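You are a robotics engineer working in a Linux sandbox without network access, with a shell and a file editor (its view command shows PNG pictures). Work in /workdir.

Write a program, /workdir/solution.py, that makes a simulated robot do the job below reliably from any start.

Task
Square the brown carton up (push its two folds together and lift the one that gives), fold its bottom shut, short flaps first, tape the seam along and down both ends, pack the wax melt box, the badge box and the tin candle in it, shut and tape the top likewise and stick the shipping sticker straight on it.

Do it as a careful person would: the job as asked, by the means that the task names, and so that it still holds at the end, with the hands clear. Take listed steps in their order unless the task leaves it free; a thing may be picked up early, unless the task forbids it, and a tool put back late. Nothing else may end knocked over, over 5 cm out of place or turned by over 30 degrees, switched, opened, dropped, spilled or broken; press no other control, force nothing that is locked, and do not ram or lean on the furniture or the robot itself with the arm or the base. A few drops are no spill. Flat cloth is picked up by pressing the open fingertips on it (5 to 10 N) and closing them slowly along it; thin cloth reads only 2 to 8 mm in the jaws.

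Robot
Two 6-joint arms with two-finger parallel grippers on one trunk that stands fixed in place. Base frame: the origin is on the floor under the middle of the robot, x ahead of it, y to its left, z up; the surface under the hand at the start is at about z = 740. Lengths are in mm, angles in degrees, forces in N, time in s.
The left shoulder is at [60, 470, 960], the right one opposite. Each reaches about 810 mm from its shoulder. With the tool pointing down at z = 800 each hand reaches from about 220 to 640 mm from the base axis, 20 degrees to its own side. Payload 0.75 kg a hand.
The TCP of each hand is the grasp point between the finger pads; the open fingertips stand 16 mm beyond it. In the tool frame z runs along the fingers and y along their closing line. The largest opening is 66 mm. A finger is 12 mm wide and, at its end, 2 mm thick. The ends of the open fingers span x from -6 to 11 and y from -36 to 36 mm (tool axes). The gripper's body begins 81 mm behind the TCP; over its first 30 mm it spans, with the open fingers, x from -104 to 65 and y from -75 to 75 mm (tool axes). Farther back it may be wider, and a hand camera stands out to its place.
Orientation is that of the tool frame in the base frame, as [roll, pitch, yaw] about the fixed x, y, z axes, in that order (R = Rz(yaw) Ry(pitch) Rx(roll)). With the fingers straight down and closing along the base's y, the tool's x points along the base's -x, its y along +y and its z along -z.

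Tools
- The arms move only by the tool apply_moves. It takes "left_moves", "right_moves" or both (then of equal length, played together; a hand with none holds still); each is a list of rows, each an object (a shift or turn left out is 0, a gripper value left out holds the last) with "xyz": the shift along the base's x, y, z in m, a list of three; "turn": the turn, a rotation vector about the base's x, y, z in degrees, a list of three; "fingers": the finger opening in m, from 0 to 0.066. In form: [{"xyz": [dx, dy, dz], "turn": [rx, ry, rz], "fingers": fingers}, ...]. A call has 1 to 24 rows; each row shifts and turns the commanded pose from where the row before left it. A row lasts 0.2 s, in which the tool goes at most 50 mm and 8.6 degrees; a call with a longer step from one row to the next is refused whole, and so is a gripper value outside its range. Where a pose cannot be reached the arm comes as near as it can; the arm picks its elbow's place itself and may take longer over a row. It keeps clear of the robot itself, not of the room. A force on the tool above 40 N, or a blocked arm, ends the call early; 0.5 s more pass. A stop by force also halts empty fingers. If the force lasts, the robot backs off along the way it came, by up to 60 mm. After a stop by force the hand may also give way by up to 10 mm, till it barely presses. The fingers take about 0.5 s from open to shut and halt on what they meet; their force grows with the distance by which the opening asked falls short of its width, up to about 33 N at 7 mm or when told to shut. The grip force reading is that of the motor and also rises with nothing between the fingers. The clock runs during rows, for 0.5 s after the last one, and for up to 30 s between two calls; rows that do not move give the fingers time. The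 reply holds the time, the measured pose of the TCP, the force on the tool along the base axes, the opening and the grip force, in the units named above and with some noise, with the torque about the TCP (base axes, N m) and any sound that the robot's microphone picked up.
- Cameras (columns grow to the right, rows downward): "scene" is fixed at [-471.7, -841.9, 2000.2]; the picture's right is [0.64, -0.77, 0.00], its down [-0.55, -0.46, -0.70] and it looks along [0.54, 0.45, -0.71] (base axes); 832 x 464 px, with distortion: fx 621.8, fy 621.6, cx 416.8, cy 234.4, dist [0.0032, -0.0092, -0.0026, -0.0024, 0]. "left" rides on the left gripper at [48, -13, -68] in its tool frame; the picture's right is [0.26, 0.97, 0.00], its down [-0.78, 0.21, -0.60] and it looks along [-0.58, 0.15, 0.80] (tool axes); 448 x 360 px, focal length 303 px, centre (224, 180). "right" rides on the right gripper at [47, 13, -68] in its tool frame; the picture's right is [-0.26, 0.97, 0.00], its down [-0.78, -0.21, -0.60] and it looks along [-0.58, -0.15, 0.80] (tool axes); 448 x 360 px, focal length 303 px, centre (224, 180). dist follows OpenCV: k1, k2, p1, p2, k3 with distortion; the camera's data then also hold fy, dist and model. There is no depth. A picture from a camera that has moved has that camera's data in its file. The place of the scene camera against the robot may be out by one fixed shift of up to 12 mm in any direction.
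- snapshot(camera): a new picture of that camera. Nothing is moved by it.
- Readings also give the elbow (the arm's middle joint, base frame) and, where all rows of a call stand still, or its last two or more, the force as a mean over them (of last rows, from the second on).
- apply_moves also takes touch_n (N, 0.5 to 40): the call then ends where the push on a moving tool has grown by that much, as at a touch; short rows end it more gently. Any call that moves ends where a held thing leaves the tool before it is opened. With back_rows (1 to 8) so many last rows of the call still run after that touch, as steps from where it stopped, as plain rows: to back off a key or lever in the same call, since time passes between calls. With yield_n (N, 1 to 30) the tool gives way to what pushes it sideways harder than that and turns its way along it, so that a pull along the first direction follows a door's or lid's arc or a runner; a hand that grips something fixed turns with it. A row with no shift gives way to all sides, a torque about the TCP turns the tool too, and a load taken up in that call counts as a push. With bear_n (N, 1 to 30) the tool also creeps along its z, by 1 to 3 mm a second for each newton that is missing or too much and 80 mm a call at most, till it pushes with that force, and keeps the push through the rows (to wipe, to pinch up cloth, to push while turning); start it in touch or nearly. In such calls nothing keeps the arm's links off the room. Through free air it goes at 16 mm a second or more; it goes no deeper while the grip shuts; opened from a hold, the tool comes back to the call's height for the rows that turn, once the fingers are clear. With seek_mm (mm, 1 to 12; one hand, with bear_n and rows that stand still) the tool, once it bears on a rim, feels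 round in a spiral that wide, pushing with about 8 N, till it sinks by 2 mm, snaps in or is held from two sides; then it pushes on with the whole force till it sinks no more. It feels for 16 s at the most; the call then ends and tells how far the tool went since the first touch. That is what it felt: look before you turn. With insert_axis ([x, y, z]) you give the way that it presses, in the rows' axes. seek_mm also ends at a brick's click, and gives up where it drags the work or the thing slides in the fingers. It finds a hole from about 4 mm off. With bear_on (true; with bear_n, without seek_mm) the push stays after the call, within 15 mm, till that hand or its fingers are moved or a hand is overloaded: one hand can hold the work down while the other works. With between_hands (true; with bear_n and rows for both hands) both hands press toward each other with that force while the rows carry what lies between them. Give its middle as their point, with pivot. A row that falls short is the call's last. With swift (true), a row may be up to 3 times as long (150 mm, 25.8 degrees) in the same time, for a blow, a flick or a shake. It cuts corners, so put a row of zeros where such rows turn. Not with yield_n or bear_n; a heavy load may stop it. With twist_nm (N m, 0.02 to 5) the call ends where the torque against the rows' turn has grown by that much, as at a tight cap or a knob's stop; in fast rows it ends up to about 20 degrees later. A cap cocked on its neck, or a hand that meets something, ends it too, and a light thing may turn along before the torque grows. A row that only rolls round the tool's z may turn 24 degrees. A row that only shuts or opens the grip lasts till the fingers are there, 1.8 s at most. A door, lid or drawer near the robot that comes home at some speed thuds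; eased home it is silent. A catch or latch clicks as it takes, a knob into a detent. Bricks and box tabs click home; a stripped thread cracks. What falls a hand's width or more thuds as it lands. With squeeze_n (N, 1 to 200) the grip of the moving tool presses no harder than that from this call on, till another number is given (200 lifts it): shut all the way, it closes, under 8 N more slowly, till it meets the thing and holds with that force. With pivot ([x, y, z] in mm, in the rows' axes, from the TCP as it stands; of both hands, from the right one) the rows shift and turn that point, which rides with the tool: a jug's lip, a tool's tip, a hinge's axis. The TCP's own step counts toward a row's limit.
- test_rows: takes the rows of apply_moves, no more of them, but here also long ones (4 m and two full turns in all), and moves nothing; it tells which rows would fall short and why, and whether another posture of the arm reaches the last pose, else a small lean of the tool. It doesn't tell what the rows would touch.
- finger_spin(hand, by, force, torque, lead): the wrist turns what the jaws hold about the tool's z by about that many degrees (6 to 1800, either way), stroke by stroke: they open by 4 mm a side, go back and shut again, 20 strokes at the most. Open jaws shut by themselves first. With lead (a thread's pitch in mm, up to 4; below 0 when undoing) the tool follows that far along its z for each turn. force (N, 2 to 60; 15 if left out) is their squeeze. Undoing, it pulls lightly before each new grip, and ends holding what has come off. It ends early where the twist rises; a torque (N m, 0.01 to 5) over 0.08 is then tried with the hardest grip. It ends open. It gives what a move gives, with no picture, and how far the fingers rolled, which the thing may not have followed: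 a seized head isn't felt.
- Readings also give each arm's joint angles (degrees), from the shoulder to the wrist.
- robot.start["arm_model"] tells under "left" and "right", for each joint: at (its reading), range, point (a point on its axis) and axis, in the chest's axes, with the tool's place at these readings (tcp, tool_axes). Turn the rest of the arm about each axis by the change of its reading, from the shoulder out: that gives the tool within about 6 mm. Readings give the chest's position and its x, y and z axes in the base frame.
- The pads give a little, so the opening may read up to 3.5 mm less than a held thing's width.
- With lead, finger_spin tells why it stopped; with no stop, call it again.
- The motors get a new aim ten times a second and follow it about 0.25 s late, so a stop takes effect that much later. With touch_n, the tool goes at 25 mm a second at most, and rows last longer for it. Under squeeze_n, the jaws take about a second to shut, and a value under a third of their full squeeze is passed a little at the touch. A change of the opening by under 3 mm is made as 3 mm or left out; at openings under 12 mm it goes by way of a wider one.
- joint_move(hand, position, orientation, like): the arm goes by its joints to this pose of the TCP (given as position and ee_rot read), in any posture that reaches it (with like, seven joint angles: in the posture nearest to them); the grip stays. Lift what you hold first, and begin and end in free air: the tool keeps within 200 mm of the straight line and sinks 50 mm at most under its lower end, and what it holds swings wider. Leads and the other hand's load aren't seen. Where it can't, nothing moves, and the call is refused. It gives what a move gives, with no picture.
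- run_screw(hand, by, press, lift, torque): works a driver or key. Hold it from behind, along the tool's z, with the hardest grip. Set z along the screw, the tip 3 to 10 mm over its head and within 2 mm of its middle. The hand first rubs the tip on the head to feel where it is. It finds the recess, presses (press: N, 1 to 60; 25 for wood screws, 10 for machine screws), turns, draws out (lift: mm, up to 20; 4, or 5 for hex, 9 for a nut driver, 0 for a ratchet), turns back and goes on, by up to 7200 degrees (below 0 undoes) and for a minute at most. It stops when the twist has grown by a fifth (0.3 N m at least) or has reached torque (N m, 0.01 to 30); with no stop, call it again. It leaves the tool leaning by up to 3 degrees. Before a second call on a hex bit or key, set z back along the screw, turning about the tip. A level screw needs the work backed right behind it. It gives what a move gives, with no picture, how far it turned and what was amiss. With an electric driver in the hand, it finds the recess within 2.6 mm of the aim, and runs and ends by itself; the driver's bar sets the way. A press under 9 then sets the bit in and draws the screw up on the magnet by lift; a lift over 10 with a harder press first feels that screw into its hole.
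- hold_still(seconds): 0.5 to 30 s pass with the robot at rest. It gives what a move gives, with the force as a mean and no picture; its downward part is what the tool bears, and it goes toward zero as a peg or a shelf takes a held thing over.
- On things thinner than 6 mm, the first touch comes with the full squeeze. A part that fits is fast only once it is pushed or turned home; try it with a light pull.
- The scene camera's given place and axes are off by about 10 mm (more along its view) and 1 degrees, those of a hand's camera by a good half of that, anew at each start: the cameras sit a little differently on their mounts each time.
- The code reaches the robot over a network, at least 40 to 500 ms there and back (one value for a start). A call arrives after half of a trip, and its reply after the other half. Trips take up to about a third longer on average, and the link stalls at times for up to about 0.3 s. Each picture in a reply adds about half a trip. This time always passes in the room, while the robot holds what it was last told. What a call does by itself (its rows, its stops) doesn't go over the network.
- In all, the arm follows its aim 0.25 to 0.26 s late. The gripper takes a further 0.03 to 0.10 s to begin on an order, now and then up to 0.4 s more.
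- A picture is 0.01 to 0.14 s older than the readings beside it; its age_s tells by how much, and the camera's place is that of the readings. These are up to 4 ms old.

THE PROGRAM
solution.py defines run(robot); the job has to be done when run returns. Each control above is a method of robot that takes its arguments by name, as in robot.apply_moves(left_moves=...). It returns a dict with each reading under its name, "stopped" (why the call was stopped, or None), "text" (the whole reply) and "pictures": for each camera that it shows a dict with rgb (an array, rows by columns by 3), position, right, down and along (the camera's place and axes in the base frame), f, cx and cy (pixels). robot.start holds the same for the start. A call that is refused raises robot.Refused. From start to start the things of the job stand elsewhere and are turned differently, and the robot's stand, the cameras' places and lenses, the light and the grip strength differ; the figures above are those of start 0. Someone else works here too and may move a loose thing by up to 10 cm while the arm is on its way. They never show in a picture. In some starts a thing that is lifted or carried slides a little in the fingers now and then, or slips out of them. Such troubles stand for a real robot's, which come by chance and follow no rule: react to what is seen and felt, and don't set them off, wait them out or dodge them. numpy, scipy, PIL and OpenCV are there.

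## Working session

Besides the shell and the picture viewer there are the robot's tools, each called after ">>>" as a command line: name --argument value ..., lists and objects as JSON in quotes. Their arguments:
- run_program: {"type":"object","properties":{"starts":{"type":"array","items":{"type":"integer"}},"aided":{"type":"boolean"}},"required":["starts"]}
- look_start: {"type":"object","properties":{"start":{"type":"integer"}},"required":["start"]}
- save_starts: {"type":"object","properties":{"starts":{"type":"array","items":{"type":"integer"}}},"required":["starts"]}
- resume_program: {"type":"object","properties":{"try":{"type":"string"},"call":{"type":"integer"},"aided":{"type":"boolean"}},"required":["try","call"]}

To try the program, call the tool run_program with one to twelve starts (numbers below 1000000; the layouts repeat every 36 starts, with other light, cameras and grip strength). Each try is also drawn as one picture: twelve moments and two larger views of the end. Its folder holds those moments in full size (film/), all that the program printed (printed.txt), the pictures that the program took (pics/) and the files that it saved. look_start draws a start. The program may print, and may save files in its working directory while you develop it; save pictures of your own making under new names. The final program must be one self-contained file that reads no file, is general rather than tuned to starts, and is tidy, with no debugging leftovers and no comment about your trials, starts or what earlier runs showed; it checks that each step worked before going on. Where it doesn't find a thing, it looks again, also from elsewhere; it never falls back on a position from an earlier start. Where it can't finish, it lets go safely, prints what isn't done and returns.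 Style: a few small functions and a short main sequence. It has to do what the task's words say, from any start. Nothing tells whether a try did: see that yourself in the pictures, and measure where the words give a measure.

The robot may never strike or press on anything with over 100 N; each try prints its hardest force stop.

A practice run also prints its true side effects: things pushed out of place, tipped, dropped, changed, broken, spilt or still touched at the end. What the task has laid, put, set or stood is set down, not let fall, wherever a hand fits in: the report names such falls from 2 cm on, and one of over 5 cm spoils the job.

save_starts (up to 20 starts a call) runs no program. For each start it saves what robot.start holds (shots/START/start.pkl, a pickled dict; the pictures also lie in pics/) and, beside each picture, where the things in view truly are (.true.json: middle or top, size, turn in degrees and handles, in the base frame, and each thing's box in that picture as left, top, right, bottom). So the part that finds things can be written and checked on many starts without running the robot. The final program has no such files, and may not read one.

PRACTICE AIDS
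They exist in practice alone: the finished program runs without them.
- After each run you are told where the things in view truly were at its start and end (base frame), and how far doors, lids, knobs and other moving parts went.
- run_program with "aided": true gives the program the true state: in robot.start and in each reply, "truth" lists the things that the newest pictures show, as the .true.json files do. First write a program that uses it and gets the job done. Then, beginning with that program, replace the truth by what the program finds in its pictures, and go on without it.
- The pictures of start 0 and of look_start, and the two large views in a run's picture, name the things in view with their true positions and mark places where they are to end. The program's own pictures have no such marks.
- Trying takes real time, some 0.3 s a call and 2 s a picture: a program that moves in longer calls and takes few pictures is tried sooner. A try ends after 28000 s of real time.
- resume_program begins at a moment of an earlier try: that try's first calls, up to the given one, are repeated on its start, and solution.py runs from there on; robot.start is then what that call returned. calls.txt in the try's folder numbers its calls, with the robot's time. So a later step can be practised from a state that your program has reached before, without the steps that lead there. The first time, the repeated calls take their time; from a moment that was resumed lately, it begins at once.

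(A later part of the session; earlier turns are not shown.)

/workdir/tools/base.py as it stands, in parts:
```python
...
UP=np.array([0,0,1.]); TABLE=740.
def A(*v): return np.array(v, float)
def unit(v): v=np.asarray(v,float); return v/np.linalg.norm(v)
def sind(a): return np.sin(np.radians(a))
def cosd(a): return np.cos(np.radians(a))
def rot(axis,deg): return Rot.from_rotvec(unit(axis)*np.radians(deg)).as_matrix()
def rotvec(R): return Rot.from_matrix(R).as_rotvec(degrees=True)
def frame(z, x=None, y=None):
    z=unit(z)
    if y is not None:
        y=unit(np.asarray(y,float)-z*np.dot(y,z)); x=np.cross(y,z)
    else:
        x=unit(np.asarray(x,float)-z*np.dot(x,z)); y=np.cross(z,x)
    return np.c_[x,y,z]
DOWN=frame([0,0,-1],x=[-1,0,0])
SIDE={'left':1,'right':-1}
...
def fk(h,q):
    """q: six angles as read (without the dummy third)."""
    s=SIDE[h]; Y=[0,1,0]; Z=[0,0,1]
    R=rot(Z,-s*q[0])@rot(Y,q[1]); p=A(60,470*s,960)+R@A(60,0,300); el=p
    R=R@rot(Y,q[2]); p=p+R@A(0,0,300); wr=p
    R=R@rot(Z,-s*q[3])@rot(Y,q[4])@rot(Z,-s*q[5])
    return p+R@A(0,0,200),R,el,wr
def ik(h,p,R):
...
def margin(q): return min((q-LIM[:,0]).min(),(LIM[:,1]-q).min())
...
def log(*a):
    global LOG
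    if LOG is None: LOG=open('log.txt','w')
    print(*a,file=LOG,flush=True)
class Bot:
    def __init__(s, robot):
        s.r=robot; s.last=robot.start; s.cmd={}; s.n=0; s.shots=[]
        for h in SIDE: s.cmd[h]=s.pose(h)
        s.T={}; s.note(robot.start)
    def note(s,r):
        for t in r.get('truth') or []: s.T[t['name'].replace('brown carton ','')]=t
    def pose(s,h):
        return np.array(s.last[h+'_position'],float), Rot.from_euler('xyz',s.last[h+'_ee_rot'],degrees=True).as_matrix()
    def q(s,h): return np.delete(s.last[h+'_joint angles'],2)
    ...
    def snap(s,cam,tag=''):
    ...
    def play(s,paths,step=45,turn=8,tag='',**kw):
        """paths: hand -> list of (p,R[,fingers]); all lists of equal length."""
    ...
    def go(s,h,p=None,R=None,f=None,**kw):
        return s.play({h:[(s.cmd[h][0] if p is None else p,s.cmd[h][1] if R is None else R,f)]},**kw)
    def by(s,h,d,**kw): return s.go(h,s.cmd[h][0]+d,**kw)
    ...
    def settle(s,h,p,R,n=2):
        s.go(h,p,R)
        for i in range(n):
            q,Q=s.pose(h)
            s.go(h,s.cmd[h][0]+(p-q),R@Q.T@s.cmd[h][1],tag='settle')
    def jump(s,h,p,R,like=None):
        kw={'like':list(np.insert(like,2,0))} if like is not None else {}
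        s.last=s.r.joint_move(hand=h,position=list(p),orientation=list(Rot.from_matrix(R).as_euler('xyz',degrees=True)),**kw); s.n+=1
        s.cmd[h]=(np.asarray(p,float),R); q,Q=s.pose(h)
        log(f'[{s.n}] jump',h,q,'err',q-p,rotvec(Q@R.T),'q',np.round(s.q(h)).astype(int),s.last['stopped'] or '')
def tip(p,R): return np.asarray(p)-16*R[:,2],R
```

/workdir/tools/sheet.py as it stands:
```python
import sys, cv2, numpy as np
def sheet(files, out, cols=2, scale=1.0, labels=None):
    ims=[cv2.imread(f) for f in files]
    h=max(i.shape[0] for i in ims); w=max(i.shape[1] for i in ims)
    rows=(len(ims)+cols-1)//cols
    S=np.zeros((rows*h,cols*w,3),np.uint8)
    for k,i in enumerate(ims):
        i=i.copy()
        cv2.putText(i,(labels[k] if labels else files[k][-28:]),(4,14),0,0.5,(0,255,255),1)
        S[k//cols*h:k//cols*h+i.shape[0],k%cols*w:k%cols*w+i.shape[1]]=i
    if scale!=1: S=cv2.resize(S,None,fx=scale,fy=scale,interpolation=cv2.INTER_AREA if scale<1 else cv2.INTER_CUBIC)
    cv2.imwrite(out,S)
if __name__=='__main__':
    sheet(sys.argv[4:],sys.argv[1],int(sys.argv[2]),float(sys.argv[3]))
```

```bash
cd /workdir; cat > tools/e7.py <<'EOF'
def best(h,p,Rs):
    sc=[max([margin(q) for q in ik(h,p,R)[:1]] or [-99]) for R in Rs]; log('margins',sc); return Rs[int(np.argmax(sc))]
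def run(robot):
    b=Bot(robot)
    b.snap('scene')
    c=b.T['brown carton']; o=A(*c['centre'][:2],TABLE); u=A(cosd(c['yaw']),sind(c['yaw']),0); v=np.cross(UP,u)
    P=lambda a,bb,z:o+a*u+bb*v+z*UP
    z=sind(35)*v-cosd(35)*UP
    RL=best('left',P(25,-140,20),[frame(z,x=u),frame(z,x=-u)])
    z=-sind(35)*u-cosd(35)*UP
    RR=best('right',P(270,-35,20),[frame(z,x=v),frame(z,x=-v)])
    b.play({'left':[tip(P(25,-142,70),RL)+(0,)],'right':[tip(P(275,-35,70),RR)+(0,)]})
    b.settle('left',*tip(P(25,-142,22),RL),n=1); b.settle('right',*tip(P(275,-35,22),RR),n=1)
    b.by('left',A(0,0,-35),step=4,touch_n=4,tag='down'); z0=b.pose('left')[0][2]
    b.by('right',A(0,0,-35),step=4,touch_n=4,tag='down'); z1=b.pose('right')[0][2]
    b.snap('left')
    for i in range(3): b.by('left',(z0+5-b.pose('left')[0][2])*UP,tag='up')
    for i in range(3): b.by('left',8*v+(z0+5-b.pose('left')[0][2])*UP,tag='in')
    b.snap('left')
    b.by('left',A(0,0,-20),step=3,touch_n=4,tag='down')
    b.by('left',A(0,0,-4))
    b.snap('left')
    b.by('right',3*UP); b.by('right',-28*u-5*v,step=5)
    b.snap('right')
    p0=b.cmd['right'][0]
    for th in [8,14,20,30,40]:
        b.go('right',p0+150*((cosd(th)-1)*u+(sind(th)-sind(2))*UP),step=6,tag=f'th{th}')
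        b.snap('scene')
    b.by('right',40*u)
    b.snap('scene')
    robot.hold_still(seconds=10)
    b.snap('scene')
EOF
cat tools/base.py tools/e7.py > solution.py
```

```text
(no output)
```

>>> run_program --starts '[33]' --aided true

```text
start 33: the program ran to its end; ended at 39 s after 36 calls; force stops 0; side effects: none; picture: runs/015_start33/film.png
truly, at the start (base frame, mm): brown carton middle [469.0, -5.0, 742.0], turned -90.0 degrees; wax melt box middle [469.0, 180.0, 756.0], turned 0.0 degrees; brown carton inside top [424.0, -5.0, 818.0], turned -90.0 degrees; badge box middle [612.0, 133.0, 754.0], turned 179.0 degrees; tin candle middle [457.0, 272.0, 758.0], turned 40.0 degrees; shipping sticker middle [554.0, 290.0, 815.0], turned -90.0 degrees; brown carton front bottom flap middle [380.0, -5.0, 742.0], turned to 0.0 degrees (shut 90.0, open 0.0); brown carton back bottom flap middle [380.0, -155.0, 751.0], turned to 0.0 degrees (shut 90.0, open 0.0); brown carton left bottom flap middle [384.0, 25.0, 748.0], turned to 0.0 degrees (shut 90.0, open 0.0); label feeder middle [580.0, 290.0, 777.0], turned -90.0 degrees; brown carton right bottom flap middle [384.0, -185.0, 744.0], turned to -0.0 degrees (shut 90.0, open 0.0); brown carton left wall middle [469.0, 25.0, 748.0], turned to 2.0 degrees (shut 90.0, open 0.0); brown carton back wall middle [469.0, -155.0, 751.0], turned to 178.0 degrees (shut 90.0, open 0.0); brown carton right wall middle [469.0, -185.0, 744.0], turned to 2.0 degrees (shut 90.0, open 0.0); brown carton left top flap middle [554.0, 25.0, 748.0], turned to 0.0 degrees (shut 90.0, open 0.0); brown carton front top flap middle [558.0, -5.0, 742.0], turned to 0.0 degrees (shut 90.0, open 0.0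)
truly, at the end (base frame, mm): wax melt box middle [469.0, 180.0, 756.0], turned 0.0 degrees; brown carton inside top [447.0, 11.0, 834.0], turned -89.0 degrees; badge box middle [613.0, 133.0, 754.0], turned 179.0 degrees; tin candle middle [457.0, 272.0, 758.0], turned 40.0 degrees; shipping sticker middle [554.0, 290.0, 815.0], turned -90.0 degrees; brown carton front bottom flap middle [405.0, 16.0, 757.0], turned to 0.1 degrees (shut 90.0, open 0.0); brown carton left bottom flap middle [408.0, 46.0, 766.0], turned to 0.3 degrees (shut 90.0, open 0.0); brown carton back bottom flap middle [408.0, -134.0, 754.0], turned to -1.2 degrees (shut 90.0, open 0.0); brown carton right bottom flap middle [412.0, -163.0, 745.0], turned to 1.4 degrees (shut 90.0, open 0.0); brown carton right wall middle [497.0, -162.0, 747.0], turned to 2.0 degrees (shut 90.0, open 0.0); brown carton left wall middle [493.0, 47.0, 768.0], turned to 2.0 degrees (shut 90.0, open 0.0); brown carton back wall middle [496.0, -132.0, 756.0], turned to 178.0 degrees (shut 90.0, open 0.0); red tape gun middle [483.0, -416.0, 769.0], turned 10.0 degrees; brown carton right top flap middle [582.0, -160.0, 749.0], turned to 0.1 degrees (shut 90.0, open 0.0); brown carton back top flap middle [585.0, -131.0, 758.0], turned to -0.1 degrees (shut 90.0, open 0.0); brown carton front top flap middle [582.0, 19.0, 762.0], turned to 1.6 degrees (shut 90.0, open 0.0)
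truly, parts that move: brown carton front bottom flap turns from 90 (shut) to 0 (open) degrees: 0 at the start, -0.6 to 0.1 on the way, 0.1 at the end; brown carton back bottom flap turns from 90 (shut) to 0 (open) degrees: 0 at the start, -1.2 to 0.4 on the way, -1.2 at the end; brown carton left bottom flap turns from 90 (shut) to 0 (open) degrees: 0 at the start, 0 to 0.9 on the way, 0.3 at the end; brown carton right bottom flap turns from 90 (shut) to 0 (open) degrees: -0 at the start, -0 to 1.5 on the way, 1.4 at the end; brown carton left wall turns from 90 (shut) to 0 (open) degrees: 2 at the start, 2 to 2 on the way, 2 at the end; brown carton back wall turns from 90 (shut) to 0 (open) degrees: 178 at the start, 178 to 178 on the way, 178 at the end; brown carton right wall turns from 90 (shut) to 0 (open) degrees: 2 at the start, 2 to 2 on the way, 2 at the end; brown carton left top flap turns from 90 (shut) to 0 (open) degrees: 0 at the start, -1.2 to 0 on the way, -1.2 at the end
```

```bash
cd /workdir; tools/lg | cut -c1-190; python3 tools/show.py - 4 400 all
```

```text
 [1] snap scene fbf=0 bbf=0 lbf=0 rbf=-0 lw=2 bw=178 rw=2 ltf=0 ftf=0 ([469.0, -5.0, 742.0], -90.0, 0)
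margins [np.float64(3.930066556964391), np.float64(17.07947170369168)]
margins [np.float64(30.696903838835738), np.float64(35.87343201341829)]
[2] l at [316.9 -23.4 821.7] err [-0.9 6.6 -1.4] [0.5 1.5 0. ] F [-1.2 4.4 0.3] op 0.0 q [74 45 74 -39 58 4]
[2] r at [427. -290.5 829.6] err [-7. -1.3 6.5] [0.5 -0.1 -0.2] F [-1.7 -0.6 1. ] op 0.0 q [10 23 115 50 48 -27]
[3] l at [318.1 -25.3 777.1] err [0.3 4.7 2. ] [0.4 1.2 -0.2] F [0. 1.4 0.8] op 0.0 q [74 50 74 -41 54 7]
[4] settle l at [316.8 -29.1 772.5] err [-0.7 5.6 -0.6] [0.5 1.3 -0.3] F [-1. 4.2 1.3] op 0.0 q [74 51 73 -43 54 9]
[5] r at [427.4 -289.7 783.7] err [-6.6 -0.5 8.6] [0.9 0.1 -0. ] F [-0.3 -0.5 0.6] op 0.0 q [10 30 115 56 44 -35]
[6] settle r at [433.3 -291.3 772.4] err [-7.3 -2.6 5.9] [1. 0.4 -0.4] F [-1.9 -0.4 1.4] op 0.0 q [10 32 114 56 43 -35]
[7] down l at [317.1 -29. 752.6] err [-0.4 5.7 14.5] [0.8 1.1 -0.3] F [-0.9 2.3 2.5] op 0.0 q [74 53 72 -44 53 11]
 stopped in row 7 (left hand): TOUCH; 
[8] down r at [431. -291.6 751.4] err [-9.6 -2.9 19.9] [1.3 0.7 -0. ] F [-2.5 -1.5 6.6] op 0.0 q [10 35 113 59 42 -39]
 stopped in row 8 (right hand): TOUCH; 
 [9] snap left fbf=0 lbf=0 rw=2 rbf=-0 bbf=0 bw=178 lw=2 rtf=-0 btf=0 ftf=0 
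[10] up l at [316.9 -29.2 752.7] err [-0.6 5.5 -4.9] [0.9 1.2 -0.6] F [0.9 -1.1 0.1] op 0.0 q [74 53 72 -44 53 10]
[11] up l at [316.2 -27.9 752.6] err [-1.3 6.8 -9.9] [1.2 1.3 -0.5] F [0.6 -4.7 -2.8] op 0.0 q [74 53 72 -44 53 10]
[12] up l at [316. -27.1 756.4] err [-1.5 7.6 -11.1] [1.4 1.4 -0.4] F [0.9 -3.9 -2.1] op 0.0 q [74 53 72 -43 54 10]
[13] in l at [322.5 -24. 756.7] err [-3. 10.7 -12. ] [2. 1.5 -0.5] F [0.3 0.5 -2.1] op 0.0 q [73 53 72 -43 54 9]
[14] in l at [330.6 -24.6 760.3] err [-2.9 10.1 -9.3] [1.8 1.5 -0.4] F [-1. 1. -1.9] op 0.0 q [72 53 72 -43 54 8]
[15] in l at [338.8 -27.6 765.9] err [-2.7 7.1 -1. ] [1. 1.2 -0.4] F [-0.7 3.1 0.9] op 0.0 q [72 53 71 -43 54 7]
 [16] snap left fbf=0 lbf=0 rw=2 rbf=-0 bbf=0 lw=2 bw=178 rtf=-0 btf=0 ftf=0 
[17] down l at [340.6 -30.8 763.9] err [-0.9 3.9 17. ] [0.4 1. -0.6] F [1. -1.6 1.1] op 0.0 q [72 53 70 -43 53 7]
 stopped in row 5 (left hand): TOUCH; 
[18] l at [340.6 -30.8 763.9] err [-0.9 3.9 4. ] [0.4 1. -0.6] F [-1.2 1.4 2. ] op 0.0 q [72 53 70 -43 53 7]
 [19] snap left fbf=-0 lbf=0 rw=2 rbf=-0 bbf=0 lw=2 bw=178 rtf=-0 btf=0 ftf=0 
[20] r at [431.1 -291.6 751.5] err [-9.5 -2.9 -2.9] [1.1 0.8 -0. ] F [1.8 0.9 -0.5] op 0.0 q [10 35 113 58 42 -38]
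[21] r at [427.1 -271.1 751.6] err [-8.5 -10.4 -2.8] [0.9 1.1 -0.4] F [0.2 -3.3 2. ] op 0.0 q [13 35 113 60 41 -36]
 [22] snap right fbf=-0 lbf=0 rw=2 rbf=-0 bw=178 bbf=0 lw=2 rtf=-0 btf=0 ftf=0 
[23] th8 r at [427.4 -269.7 761. ] err [-8.2 -10.5 -9. ] [0.4 1.2 -0.7] F [2.7 -1.9 -0.1] op 0.0 q [13 34 113 58 41 -33]
 [24] snap scene fbf=-0 lbf=1 rw=2 rbf=-0 bw=178 bbf=0 lw=2 rtf=-0 btf=0 ftf=0 
[25] th14 r at [428.7 -268.8 776. ] err [-6.9 -12.6 -9.5] [0.3 1.2 -1. ] F [4. -1.5 -4.9] op 0.0 q [13 31 113 56 42 -30]
 [26] snap scene fbf=-0 lbf=1 rw=2 rbf=-0 bw=178 bbf=0 lw=2 rtf=-0 btf=0 ftf=0 
[27] th20 r at [429.1 -267.8 790.6] err [-6.5 -16.2 -9.9] [0.3 1.3 -1.3] F [2.7 -2.2 -5.1] op 0.0 q [14 29 113 54 43 -27]
 [28] snap scene fbf=-0 lbf=1 rw=2 rbf=-0 bw=178 bbf=0 lw=2 rtf=-0 btf=0 ftf=0 
[29] th30 r at [430.5 -259.4 813.9] err [-5.1 -18.8 -10.3] [0.2 1.3 -1.5] F [2.5 -5. -2.9] op 0.0 q [15 26 112 51 45 -22]
 [30] snap scene fbf=-1 lbf=1 rw=2 rbf=-0 bw=178 bbf=0 lw=2 rtf=-0 btf=0 ftf=0 
[31] th40 r at [426.9 -237.1 835.5] err [-8.7 -11.5 -10.1] [0.3 1.6 -0.9] F [0.6 -1.5 -1.7] op 0.0 q [18 24 111 49 46 -16]
 [32] snap scene fbf=-0 lbf=1 rw=2 rbf=-0 bbf=0 bw=178 lw=2 rtf=-0 btf=0 ftf=0 ltf=0 
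[33] r at [429.4 -267. 841.2] err [-6.2 -1.4 -4.4] [0.8 1.1 -0.4] F [3.7 1.1 -1.7] op 0.0 q [13 22 112 48 49 -20]
 [34] snap scene fbf=0 lbf=0 bbf=-1 rbf=1 rw=2 lw=2 bw=178 rtf=0 btf=-0 ftf=2 
 [35] snap scene fbf=0 lbf=0 bbf=-1 rbf=1 rw=2 lw=2 bw=178 rtf=0 btf=-0 ftf=2 
```

View /workdir/view/a.png

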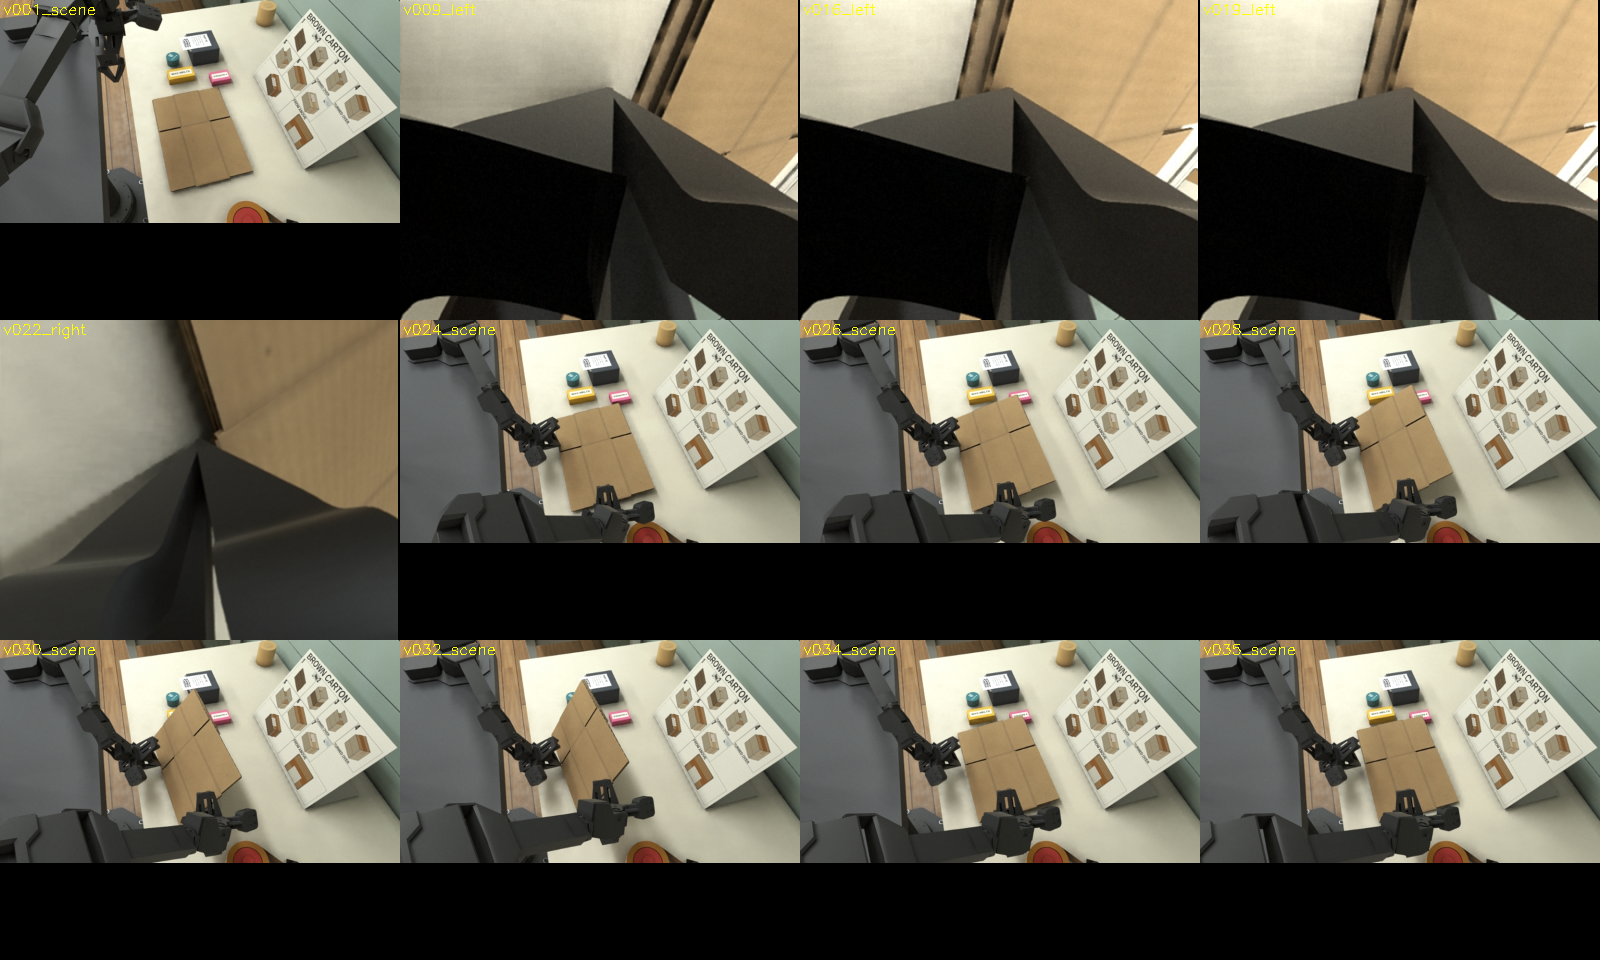

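```bash
cd /workdir; cat > tools/fric2.py <<'EOF'
exec(open('/workdir/tools/base.py').read())
np.set_printoptions(precision=2)
def feats(h,q):
    p,R,el,wr=fk(h,q); s=SIDE[h]; sh=A(60,470*s,960); d=A(cosd(-s*q[0]),sind(-s*q[0]),0)
    R3=rot(UP,-s*q[0])@rot([0,1,0],q[1]+q[2]); a4=-s*R3[:,2]; a5=(R3@rot(UP,-s*q[3]))[:,1]; a6=-s*R[:,2]; a2=np.cross(UP,d)
    tq=lambda a,o,c:np.dot(a,np.cross(c-o,-UP))/1000
    g=wr+110*R[:,2]
    return [[0],[tq(a2,sh,el),tq(a2,el,wr),tq(a2,wr,g)],[tq(a2,el,wr),tq(a2,wr,g)],[tq(a4,wr,g)],[tq(a5,wr,g)],[tq(a6,wr,g+R[:,0]*100)]]
for run in ('013_start33','013_start38'):
  D=pickle.load(open(f'runs/{run}/D.pkl','rb'))
  for h in SIDE:
    d=[x for x in D if x[0]==h]; rows=[]
    for i,x in enumerate(d):
        S=ik(h,x[1],x[2]); qm=min(ik(h,x[3],x[4]),key=lambda s:np.abs(s-x[5]).max()); qc=min(S,key=lambda s:np.abs(s-qm).max())
        rows.append((qc,qm,x[-1],x[5]))
    print(run,h,'ik-read rms',np.std([r[1]-r[3] for r in rows],0))
    for j in range(6):
        X=[];y=[];kind=[]
        for i in range(1,len(rows)):
            dq=rows[i][1][j]-rows[i-1][1][j]
            if abs(dq)>0.4 and rows[i][2]=='go':
                f=feats(h,rows[i][1])[j]; sg=np.sign(dq)
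                X.append([1,-sg]+f+([-sg*abs(np.sum(f))] if j in(1,2) else [])); y.append(rows[i][1][j]-rows[i][0][j])
        X=np.array(X);y=np.array(y); c=np.linalg.lstsq(X,y,rcond=1e-6)[0]
        print('  j',j+1,len(y),c,'res %.3f'%np.std(y-X@c))
EOF
python3 tools/fric2.py
```

```text
013_start33 left ik-read rms [0.04 0.04 0.07 0.08 0.08 0.08]
  j 1 23 [0.02 0.06 0.  ] res 0.082
  j 2 24 [-1.91 -0.14  1.53  8.2  10.77  2.1 ] res 0.254
  j 3 31 [ 0.03  1.47  2.31 -2.3  -2.8 ] res 0.340
  j 4 38 [-0.02  0.34  6.04] res 0.312
  j 5 40 [-0.2   0.29  4.55] res 0.295
  j 6 37 [0.04 0.24 0.2 ] res 0.334
013_start33 right ik-read rms [0.03 0.04 0.06 0.08 0.06 0.08]
  j 1 21 [-0.02  0.12  0.  ] res 0.074
  j 2 14 [-0.14  0.23  3.61  1.99  0.48  1.1 ] res 0.127
  j 3 31 [-0.29 -0.55  2.37  3.43  3.61] res 0.191
  j 4 32 [-0.07  0.26  4.97] res 0.262
  j 5 39 [0.02 0.31 2.18] res 0.247
  j 6 36 [ 0.08  0.19 -3.72] res 0.220
013_start38 left ik-read rms [0.03 0.05 0.1  0.1  0.07 0.11]
  j 1 28 [0.   0.06 0.  ] res 0.108
  j 2 22 [-0.08 -1.77 -1.48  5.68  2.62  4.84] res 0.183
  j 3 33 [-1.65  0.34  7.12  3.79  1.1 ] res 0.424
  j 4 34 [0.02 0.29 3.29] res 0.338
  j 5 39 [-0.02  0.29  0.25] res 0.277
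  j 6 37 [0.05 0.21 0.2 ] res 0.330
013_start38 right ik-read rms [0.04 0.04 0.06 0.09 0.07 0.1 ]
  j 1 24 [0.03 0.09 0.  ] res 0.102
  j 2 20 [-0.   -0.25  3.23  1.68  1.24  2.49] res 0.114
  j 3 35 [ 0.17  0.71  1.07  1.93 -0.43] res 0.205
  j 4 34 [-0.12  0.29  3.26] res 0.203
  j 5 35 [0.   0.36 0.62] res 0.190
  j 6 36 [ 0.07  0.28 -0.69] res 0.231
```

```bash
cd /workdir; cat > tools/e8.py <<'EOF'
def run(robot):
    np.set_printoptions(precision=2)
    b=Bot(robot); D=[]
    poses={'left':(A(330,-20,860),frame(A(.5,0,-.8),x=[0,1,0])),'right':(A(400,-330,860),DOWN)}
    q0={h:ik(h,*poses[h])[0] for h in SIDE}
    for h in SIDE: b.jump(h,*poses[h],like=q0[h])
    seq=list(np.arange(0,3.1,.3))+list(np.arange(3,-1.1,-.3))+[-1.0,3,6,3,0,-3,-3.2,-3.4,-3.6,0,.2,.4,.6]
    import io
    for d in seq:
        b.play({h:[fk(h,q0[h]+d)[:2]] for h in SIDE})
        D.append([d]+[min(ik(h,*b.pose(h)),key=lambda s:np.abs(s-b.q(h)).max())-q0[h]-d for h in SIDE])
    robot.hold_still(seconds=10)
    b.play({h:[fk(h,q0[h]+d)[:2]] for h in SIDE})
    D.append([d]+[min(ik(h,*b.pose(h)),key=lambda s:np.abs(s-b.q(h)).max())-q0[h]-d for h in SIDE])
    open('out.txt','w').write('\n'.join('%.1f %s %s'%tuple(x) for x in D))
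EOF
cat tools/base.py tools/e8.py > solution.py
```

```text
(no output)
```

>>> run_program --starts '[33]'

```text
start 33: the program ran to its end; ended at 45 s after 42 calls; force stops 0; side effects: none; picture: runs/016_start33/film.png
truly, at the start (base frame, mm): brown carton middle [469.0, -5.0, 742.0], turned -90.0 degrees; wax melt box middle [469.0, 180.0, 756.0], turned 0.0 degrees; brown carton inside top [424.0, -5.0, 818.0], turned -90.0 degrees; badge box middle [612.0, 133.0, 754.0], turned 179.0 degrees; tin candle middle [457.0, 272.0, 758.0], turned 40.0 degrees; shipping sticker middle [554.0, 290.0, 815.0], turned -90.0 degrees; brown carton front bottom flap middle [380.0, -5.0, 742.0], turned to 0.0 degrees (shut 90.0, open 0.0); brown carton back bottom flap middle [380.0, -155.0, 751.0], turned to 0.0 degrees (shut 90.0, open 0.0); brown carton left bottom flap middle [384.0, 25.0, 748.0], turned to 0.0 degrees (shut 90.0, open 0.0); label feeder middle [580.0, 290.0, 777.0], turned -90.0 degrees; brown carton right bottom flap middle [384.0, -185.0, 744.0], turned to -0.0 degrees (shut 90.0, open 0.0); brown carton left wall middle [469.0, 25.0, 748.0], turned to 2.0 degrees (shut 90.0, open 0.0); brown carton back wall middle [469.0, -155.0, 751.0], turned to 178.0 degrees (shut 90.0, open 0.0); brown carton right wall middle [469.0, -185.0, 744.0], turned to 2.0 degrees (shut 90.0, open 0.0); brown carton left top flap middle [554.0, 25.0, 748.0], turned to 0.0 degrees (shut 90.0, open 0.0); brown carton front top flap middle [558.0, -5.0, 742.0], turned to 0.0 degrees (shut 90.0, open 0.0)
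truly, at the end (base frame, mm): brown carton middle [469.0, -5.0, 742.0], turned -90.0 degrees; wax melt box middle [469.0, 180.0, 756.0], turned 0.0 degrees; brown carton inside top [424.0, -5.0, 818.0], turned -90.0 degrees; badge box middle [612.0, 133.0, 754.0], turned 179.0 degrees; tin candle middle [457.0, 272.0, 758.0], turned 40.0 degrees; shipping sticker middle [554.0, 290.0, 815.0], turned -90.0 degrees; brown carton front bottom flap middle [380.0, -5.0, 742.0], turned to 0.0 degrees (shut 90.0, open 0.0); brown carton left bottom flap middle [384.0, 25.0, 748.0], turned to 0.0 degrees (shut 90.0, open 0.0); red tape gun middle [483.0, -416.0, 769.0], turned 10.0 degrees; brown carton back bottom flap middle [380.0, -155.0, 751.0], turned to 0.0 degrees (shut 90.0, open 0.0); brown carton left wall middle [469.0, 25.0, 748.0], turned to 2.0 degrees (shut 90.0, open 0.0); brown carton right bottom flap middle [384.0, -185.0, 744.0], turned to -0.0 degrees (shut 90.0, open 0.0); brown carton right wall middle [469.0, -185.0, 744.0], turned to 2.0 degrees (shut 90.0, open 0.0); brown carton back wall middle [469.0, -155.0, 751.0], turned to 178.0 degrees (shut 90.0, open 0.0); brown carton right top flap middle [554.0, -185.0, 744.0], turned to -0.0 degrees (shut 90.0, open 0.0); brown carton left top flap middle [554.0, 25.0, 748.0], turned to 0.0 degrees (shut 90.0, open 0.0)
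truly, parts that move: brown carton front bottom flap turns from 90 (shut) to 0 (open) degrees: 0 at the start, 0 to 0 on the way, 0 at the end; brown carton back bottom flap turns from 90 (shut) to 0 (open) degrees: 0 at the start, 0 to 0 on the way, 0 at the end; brown carton left bottom flap turns from 90 (shut) to 0 (open) degrees: 0 at the start, 0 to 0 on the way, 0 at the end; brown carton right bottom flap turns from 90 (shut) to 0 (open) degrees: -0 at the start, -0 to -0 on the way, -0 at the end; brown carton left wall turns from 90 (shut) to 0 (open) degrees: 2 at the start, 2 to 2 on the way, 2 at the end; brown carton back wall turns from 90 (shut) to 0 (open) degrees: 178 at the start, 178 to 178 on the way, 178 at the end; brown carton right wall turns from 90 (shut) to 0 (open) degrees: 2 at the start, 2 to 2 on the way, 2 at the end; brown carton left top flap turns from 90 (shut) to 0 (open) degrees: 0 at the start, 0 to 0 on the way, 0 at the end
```

```bash
cd /workdir; cat $(ls -d runs/* | tail -1)/out.txt | tr -s ' '
```

```text
0.0 [0.09 0.37 0.77 0.51 0.15 0.14] [ 0.21 1.45 -0.02 -0.25 0.17 0.25]
0.3 [-0.21 0.28 0.49 0.25 -0.22 0.09] [-0.11 1.1 0.29 -0.07 -0.3 -0.06]
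0.6 [-0.11 0.35 0.13 0.07 -0.19 -0.11] [-0.16 0.82 -0.03 -0.34 -0.29 -0.23]
0.9 [-0.11 0.17 0.5 -0.27 -0.56 0. ] [-0.12 0.52 -0.01 -0.31 -0.14 0.1 ]
1.2 [-0.16 0.28 0.34 0.07 -0.3 -0.05] [-0.17 0.19 0.31 -0.25 -0.39 -0.27]
1.5 [-0.01 0.38 0.21 -0.05 -0.33 -0.06] [-0.24 -0.04 0.39 -0.14 -0.51 -0.1 ]
1.8 [-0.1 0.48 0.15 -0.16 -0.2 0.14] [-0.18 0.32 0.16 -0.22 -0.29 -0.01]
2.1 [-0.13 0.51 0.15 -0.05 -0.1 -0.02] [-0.16 0.01 0.28 -0.23 -0.55 -0.27]
2.4 [-0.18 0.48 0.09 -0.01 -0.21 -0.17] [-0.12 0.3 0.01 -0.24 -0.23 0.04]
2.7 [-0.05 0.41 0.07 -0.13 -0.2 0.23] [-0.13 0.01 0.28 -0.12 -0.49 -0.25]
3.0 [-0.12 0.26 0.24 0.1 -0.48 -0.05] [-0.12 0.14 0.01 -0.08 -0.25 0.02]
3.0 [-0.11 0.38 0.24 0.09 -0.35 0.03] [-0.11 0.13 0.06 -0.07 -0.28 0.03]
2.7 [ 0.17 0.8 0.1 0.33 0.29 -0.08] [0.2 0.42 0.37 0.15 0.16 0.27]
2.4 [ 0.12 1.03 0.32 0.47 0.02 -0.26] [0.27 0.72 0.58 0.18 0.3 0.12]
2.1 [ 0.21 1.37 0.35 0.58 0.33 -0.13] [ 0.28 1.11 0.55 -0.02 0.13 0.25]
1.8 [0.26 1.62 0.66 0.16 0.04 0.2 ] [0.19 1.34 0.62 0.23 0.29 0.21]
1.5 [0.24 1.87 0.82 0.25 0.13 0.23] [0.27 1.64 0.47 0.01 0.32 0.13]
1.2 [ 0.23 2.12 0.69 0.4 0.39 -0.2 ] [ 0.02 1.65 0.77 0.28 0.03 -0.07]
0.9 [0.29 2.36 0.22 0.26 0.41 0.05] [0.12 1.64 0.55 0.19 0.3 0.09]
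0.6 [ 0.14 2.46 -0.15 0.58 0.68 -0.19] [ 0.14 1.5 0.88 -0.08 0.01 0.38]
0.3 [ 0.24 2.09 0.24 0.27 -0.01 0.04] [-0.13 1.62 0.9 0.25 -0.03 -0.39]
0.0 [ 0.12 2.35 0.41 0.37 0.29 -0.07] [ 0.17 1.59 0.65 -0.1 0.18 0.11]
-0.3 [ 0.13 2.45 0.33 0.53 0.43 -0.07] [ 0.01 1.65 0.74 0.14 0.07 -0.11]
-0.6 [ 0.05 2.01 0.61 0.44 -0.05 -0.27] [ 0.22 1.63 0.57 -0.08 0.14 0.13]
-0.9 [ 0.21 2.26 0.73 0.25 0.06 -0.02] [ 0.15 1.7 0.58 -0.1 0.3 0.26]
-1.0 [0.21 2.35 0.53 0.24 0.23 0.08] [ 0.02 1.71 0.39 0.1 0.42 -0.04]
3.0 [ 0.06 0.57 -0.3 -0.16 -0.33 0.08] [-0.1 0.05 -0.04 -0.18 -0.19 -0.19]
6.0 [-2.35 -1.59 -2.3 -2.27 -2.2 -2.19] [-1.44 -1.68 -1.39 -2. -1.59 -1.09]
3.0 [-2.33 1.15 -2.97 -1.02 -1.94 -2.9 ] [-1.24 0.31 -0.58 -0.9 -1.78 -1.54]
0.0 [-2.39 1.9 -4.1 0.09 -1.92 -3.54] [-1.48 0.78 -0.4 -0.31 -2.53 -2.5 ]
-3.0 [-2.4 3.06 -5.05 1.07 -2.45 -4.1 ] [-1.81 1.46 -0.94 0.88 -2.57 -3.36]
-3.2 [-2.18 3.22 -5.48 0.98 -2.39 -3.84] [-1.61 1.63 -1.19 0.6 -2.51 -2.98]
-3.4 [-2.19 3.27 -5.34 1.16 -2.71 -4.09] [-1.45 1.66 -1.05 0.45 -2.83 -2.8 ]
-3.6 [-2.13 3.33 -5.29 1.23 -2.63 -4.02] [-1.47 1.74 -1.13 0.74 -2.65 -2.99]
0.0 [-2.07 -0.01 -4.54 -0.64 -2.44 -3.25] [-1.66 -0.39 -1.51 -0.34 -2.78 -2.91]
0.2 [-2.23 -0.05 -4.25 -0.75 -2.37 -2.93] [-1.74 -0.42 -1.13 -0.3 -2.75 -2.42]
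0.4 [-2.39 -0.05 -4.14 -0.51 -2.26 -3.38] [-1.75 -0.57 -1.35 -0.43 -2.79 -2.47]
0.6 [-2.52 -0.19 -4.15 -0.48 -2.47 -3.49] [-1.76 -0.45 -1.52 -0.42 -2.87 -2.6 ]
0.6 [-2.46 -0.07 -3.92 -0.4 -2.45 -3.47] [-1.77 -0.22 -1.35 -0.39 -2.64 -2.62]
```

```bash
cd /workdir; tools/lg | sed -n '20,30p;54,62p' | cut -c1-330; tools/lg | grep -v '^\[' | head -5
```

```text
[11] r at [365.1 -323.1 834.7] err [0.68 -1.27 -1.89] [-0.2 -0.01 -0.01] F [0.7 -0.5 1.2] op 66.0 q [25 16 116 2 56 25]
[12] l at [294.3 -2.5 813.4] err [0.45 0.88 -3.92] [0.21 -0. 0.1 ] F [0.2 0.1 1. ] op 66.0 q [74 44 75 -33 63 0]
[12] r at [360.1 -322.2 832.7] err [0.23 -1.18 -1.26] [0.02 -0.22 0.17] F [0.5 -0.1 1. ] op 66.0 q [25 16 116 3 56 25]
[13] l at [290.1 -0.4 809.1] err [0.25 0.78 -3.79] [0.05 0.24 -0.09] F [-0.3 0.4 1.7] op 66.0 q [74 44 76 -32 63 0]
[13] r at [356.1 -320.9 830.4] err [0.8 -0.65 -1. ] [-0.02 -0.11 -0.09] F [0.2 -0.5 1. ] op 66.0 q [25 16 116 3 56 25]
[14] l at [289.9 0.3 808.1] err [0.05 1.48 -4.79] [0.25 0.24 0.01] F [0.2 -0.2 0.9] op 66.0 q [74 44 76 -32 63 0]
[14] r at [355.9 -320.9 830.3] err [0.6 -0.65 -1.1 ] [-0.02 -0.11 -0.09] F [0.6 0. 1.2] op 66.0 q [25 16 116 3 56 25]
[15] l at [290.8 -0.5 809.2] err [-3.05 2.88 -8.12] [1.09 0.53 0.05] F [-0.2 1.1 0.7] op 66.0 q [74 44 75 -32 64 0]
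[15] r at [355.5 -321.3 830.4] err [-4.37 -0.28 -3.56] [-0.34 0.9 -0.17] F [-2.2 -0.5 0. ] op 66.0 q [25 16 116 3 56 25]
[16] l at [294.4 -1.7 810.3] err [-3.44 3.81 -11.52] [1.32 0.79 -0.11] F [1. -0.4 0.1] op 66.0 q [74 44 75 -32 63 0]
[16] r at [357.5 -322.7 830.6] err [-6.92 -0.87 -5.99] [-0.56 1.5 0.05] F [-0.9 0.1 0.5] op 66.0 q [25 16 116 3 56 25]
[28] r at [407.7 -336.4 858. ] err [-6.58 -2.13 -12.98] [-0.85 2.38 -0.01] F [0.1 -0.1 -1.8] op 66.0 q [21 14 113 -1 53 21]
[29] l at [289.9 -2.8 809.3] err [0.05 -1.62 -3.59] [-0.04 -0.07 -0.22] F [-0.2 0. 0.9] op 66.0 q [74 44 75 -32 63 0]
[29] r at [356.5 -320.9 831.1] err [1.2 -0.65 -0.3 ] [-0.02 -0.21 0.21] F [0.5 -0.6 0.6] op 66.0 q [25 16 116 3 56 25]
[30] l at [280.4 6.7 796.5] err [29.76 -17.59 24.44] [-4.38 -2.19 -1.76] F [-0.6 2.4 0.7] op 66.0 q [75 45 76 -32 65 1]
[30] r at [332.6 -318.2 820.1] err [23.7 -3.14 10.67] [1.15 -4.73 0.98] F [0.3 -0.7 1.3] op 66.0 q [27 18 118 4 58 27]
 left hand out of reach, approached as far as the arm can: row 1 (row 1: the arm would meet the robot's body; short by 14.0 mm and 2.0 degrees)
[31] l at [316.2 -11. 817.4] err [26.35 -9.82 4.51] [-1.81 -1.11 -1.61] F [0. -1.4 -1.7] op 66.0 q [72 45 72 -33 62 -2]
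[31] r at [368.2 -325.3 830.6] err [12.9 -5.05 -0.8 ] [0.42 -2.12 0.84] F [0.7 0.2 -1.3] op 66.0 q [24 16 116 2 55 24]
[32] l at [356.5 -30.8 864.3] err [26.5 -10.8 4.3] [-1.81 -0.87 -1.59] F [-0.4 -1.1 -2.1] op 66.0 q [69 43 68 -35 59 -6]
 left hand out of reach, approached as far as the arm can: row 1 (row 1: the arm would meet the robot's body; short by 14.0 mm and 2.0 degrees)
```

```bash
cd /workdir; python3 - <<'EOF'
s=open('tools/base.py').read()
head=s[:s.index('class Bot:')]
body='''
def play_of(h,q):
    p,R,el,wr=fk(h,q); r=np.hypot(*((p+wr)/2-A(60,470*SIDE[h],0))[:2])/1000
    return A(0,2.4*r,.4,0,0,0),A(.12,.33+1.05*r,.3,.2,.25,.12)
def near_ik(h,p,R,q):
    S=ik(h,p,R)
    if not S: raise ValueError(f'out of reach {h} {p}')
    return min(S,key=lambda s:np.abs(s-q).sum())
def between(a,b,t): return a[0]+(b[0]-a[0])*t,Rot.from_rotvec(rotvec(b[1]@a[1].T)*t,degrees=True).as_matrix()@a[1]
def apart(a,b,step,turn): return int(max(1,np.ceil(max(np.linalg.norm(b[0]-a[0])/step,np.linalg.norm(rotvec(b[1]@a[1].T))/turn)-1e-6)))
class Bot:
    """Poses are those of the point between the fingertips."""
    def __init__(s, robot):
        s.r=robot; s.last=robot.start; s.n=0; s.shots=[]; s.T={}; s.note(robot.start)
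        s.aim={}; s.goal={}; s.qd={}; s.way={}; s.bias={}; s.anchor={}; s.run={}
        for h in SIDE: s.bias[h]=np.zeros(6); s.sync(h)
    def sync(s,h):
        q=s.q(h); s.qd[h]=q; s.anchor[h]=q.copy(); s.way[h]=np.zeros(6); s.run[h]=np.zeros(6); s.goal[h]=s.pose(h)
        s.aim[h]=fk(h,q-play_of(h,q)[0]-s.bias[h])[:2]
    def note(s,r):
        for t in r.get('truth') or []: s.T[t['name'].replace('brown carton ','')]=t
    def tcp(s,h): return np.array(s.last[h+'_position'],float), Rot.from_euler('xyz',s.last[h+'_ee_rot'],degrees=True).as_matrix()
    def pose(s,h): p,R=s.tcp(h); return p+16*R[:,2],R
    def at(s,h): return s.pose(h)[0]
    def q(s,h): return near_ik(h,*s.tcp(h),np.delete(s.last[h+'_joint angles'],2))
    def force(s,h): return np.array(s.last[h+'_contact_force'])
    def snap(s,cam,tag=''):
        r=s.r.snapshot(camera=cam); s.n+=1; s.note(r)
        pic=r['pictures'][cam]
        s.shots.append(dict(n=s.n,cam=cam,tag=tag,pic={k:v for k,v in pic.items() if k!='rgb'},last={k:v for k,v in s.last.items() if k not in('pictures','truth','text')},truth=r.get('truth')))
        cv2.imwrite(f'v{s.n:03d}_{cam}.png',pic['rgb'][...,::-1])
        pickle.dump(s.shots,open('shots.pkl','wb'))
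        tr={t['name'].replace('brown carton ',''):t for t in r.get('truth') or []}
        sh=lambda n:''.join(w[0] for w in n.split())
        c=tr.get('brown carton')
        log(f'  [{s.n}] snap',cam,tag,' '.join(sorted(f"{sh(n)}={t['now']:.0f}" for n,t in tr.items() if 'now' in t)), (c['centre'],c['yaw'],c['tilt']) if c else '')
        return pic
    def command(s,h,pose):
        q=near_ik(h,pose[0]-16*pose[1][:,2],pose[1],s.qd[h]); d=q-s.anchor[h]; m=np.abs(d)>.1
        s.run[h]=np.where(m,np.where(np.sign(d)==s.way[h],s.run[h],0)+np.abs(d),s.run[h])
        s.way[h]=np.where(m,np.sign(d),s.way[h]); s.anchor[h]=np.where(m,q,s.anchor[h]); s.qd[h]=q
        sag,hw=play_of(h,q)
        return fk(h,q-sag-s.bias[h]+hw*s.way[h])[:2]
    def play(s,paths,step=40,turn=7,tag='',free=False,quiet=False,**kw):
        rows={h:[] for h in paths}
        for i in range(len(next(iter(paths.values())))):
            to={h:(np.asarray(paths[h][i][0],float),paths[h][i][1]) for h in paths}
            n=max(apart(s.goal[h],to[h],step,turn) for h in paths)
            for k in range(1,n+1):
                aim={h:s.command(h,between(s.goal[h],to[h],k/n)) for h in paths}
                m=max(apart(s.aim[h],aim[h],49,8.4) for h in paths)
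                for h in paths:
                    row={'xyz':list((aim[h][0]-s.aim[h][0])/m/1000),'turn':list(rotvec(aim[h][1]@s.aim[h][1].T)/m)}
                    if len(paths[h][i])>2 and paths[h][i][2] is not None: row['fingers']=paths[h][i][2]/1000
                    rows[h]+=[row]*m; s.aim[h]=aim[h]
            s.goal.update(to)
        for i in range(0,len(next(iter(rows.values()))),24):
            s.last=s.r.apply_moves(**{h+'_moves':rows[h][i:i+24] for h in rows},**kw); s.n+=1
            st=s.last['stopped'] or ('short' if 'out of reach' in s.last['text'] else None)
            if st: break
        extra=[l for l in s.last['text'].split('\\n') if not l.startswith(('left_','right_','chest','time','stops so')) and 'joints allow' not in l]
        for h in paths:
            p,R=s.pose(h)
            if not quiet or st: log(f'[{s.n}]',tag,h[0],p,'e',p-s.goal[h][0],'F',np.round(s.force(h)).astype(int),'op',s.last[h+'_opening'],'q',np.round(s.q(h)).astype(int))
            if st: s.sync(h)
            elif free: s.bias[h]+=.7*(s.q(h)-s.qd[h])*(s.run[h]>.8)
        if extra: log('    ',' | '.join(extra)[:300])
        return st
    def go(s,h,p=None,R=None,f=None,**kw):
        return s.play({h:[(s.goal[h][0] if p is None else p,s.goal[h][1] if R is None else R,f)]},**kw)
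    def by(s,h,d,**kw): return s.go(h,s.goal[h][0]+d,**kw)
    def grip(s,h,f,n=4,**kw): return s.play({h:[(*s.goal[h],f)]*n},tag='grip',**kw)
    def trim(s,h,tol=1.2,axis=None,n=3):
        for i in range(n):
            e=s.at(h)-s.goal[h][0]
            if (np.linalg.norm(e) if axis is None else abs(e@axis))<tol: break
            d=s.qd[h]-s.q(h); m=np.abs(d)>.12
            s.bias[h]-=np.where(m&(np.sign(d)==s.way[h]),d*.8,0); s.way[h]=np.where(m,np.sign(d),s.way[h])
            s.go(h,tag='trim',quiet=True)
        log('   trim',h[0],i,s.at(h)-s.goal[h][0])
    def feel(s,h,d,reach,lag=3.5,step=2):
        d=unit(d)
        for i in range(int(reach/step)):
            s.by(h,step*d,quiet=True)
            if (s.goal[h][0]-s.at(h))@d>lag: break
        log(f'[{s.n}] feel',h[0],s.at(h),'e',s.at(h)-s.goal[h][0],'F',s.force(h))
        return s.at(h)
    def jump(s,h,p,R,like=None):
        q=near_ik(h,p-16*R[:,2],R,s.qd[h] if like is None else like); a=fk(h,q-play_of(h,q)[0])[:2]
        s.last=s.r.joint_move(hand=h,position=list(a[0]),orientation=list(Rot.from_matrix(a[1]).as_euler('xyz',degrees=True)),like=list(np.insert(q,2,0))); s.n+=1
        s.bias[h]=np.zeros(6); s.sync(h); s.aim[h]=a
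        log(f'[{s.n}] jump',h,s.at(h),'e',s.at(h)-p,'q',np.round(s.q(h)).astype(int),s.last['stopped'] or '')
def best(h,p,Rs):
    sc=[max([margin(q) for q in ik(h,p-16*R[:,2],R)[:1]] or [-99]) for R in Rs]; log('margins',np.round(sc)); return Rs[int(np.argmax(sc))]
'''
open('tools/base.py','w').write(head+body); open('tools/base_old.py','w').write(s)
EOF
cat > tools/e7.py <<'EOF'
def run(robot):
    b=Bot(robot)
    b.snap('scene')
    c=b.T['brown carton']; o=A(*c['centre'][:2],TABLE); u=A(cosd(c['yaw']),sind(c['yaw']),0); v=np.cross(UP,u)
    P=lambda a,bb,z:o+a*u+bb*v+z*UP
    z=sind(35)*v-cosd(35)*UP
    RL=best('left',P(25,-140,20),[frame(z,x=u),frame(z,x=-u)])
    z=-sind(35)*u-cosd(35)*UP
    RR=best('right',P(270,-35,20),[frame(z,x=v),frame(z,x=-v)])
    b.play({'left':[(P(25,-142,70),RL,0)],'right':[(P(275,-35,70),RR,0)]},free=True)
    b.play({'left':[(P(25,-142,14),RL,0)],'right':[(P(275,-35,14),RR,0)]},free=True)
    z0=b.feel('left',-UP,30)[2]; z1=b.feel('right',-UP,30)[2]
    b.go('left',P(25,-142,z0-740+4.5)); b.trim('left',axis=UP,tol=.7)
    for i in range(4): b.by('left',6*v,tag='in'); b.trim('left',axis=UP,tol=1)
    b.snap('left')
    b.feel('left',-UP,20,lag=5)
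    b.snap('left')
    b.go('right',P(275,-35,z1-740+2)); b.by('right',-25*u-5*v,step=5)
    b.snap('right')
    p0=b.goal['right'][0]
    for th in [8,14,20,30,40]:
        b.go('right',p0+150*((cosd(th)-1)*u+(sind(th)-sind(2))*UP),step=6,tag=f'th{th}')
        b.snap('scene')
    b.by('right',40*u)
    b.snap('scene')
    robot.hold_still(seconds=10)
    b.snap('scene')
EOF
cat tools/base.py tools/e7.py > solution.py
```

```text
(no output)
```

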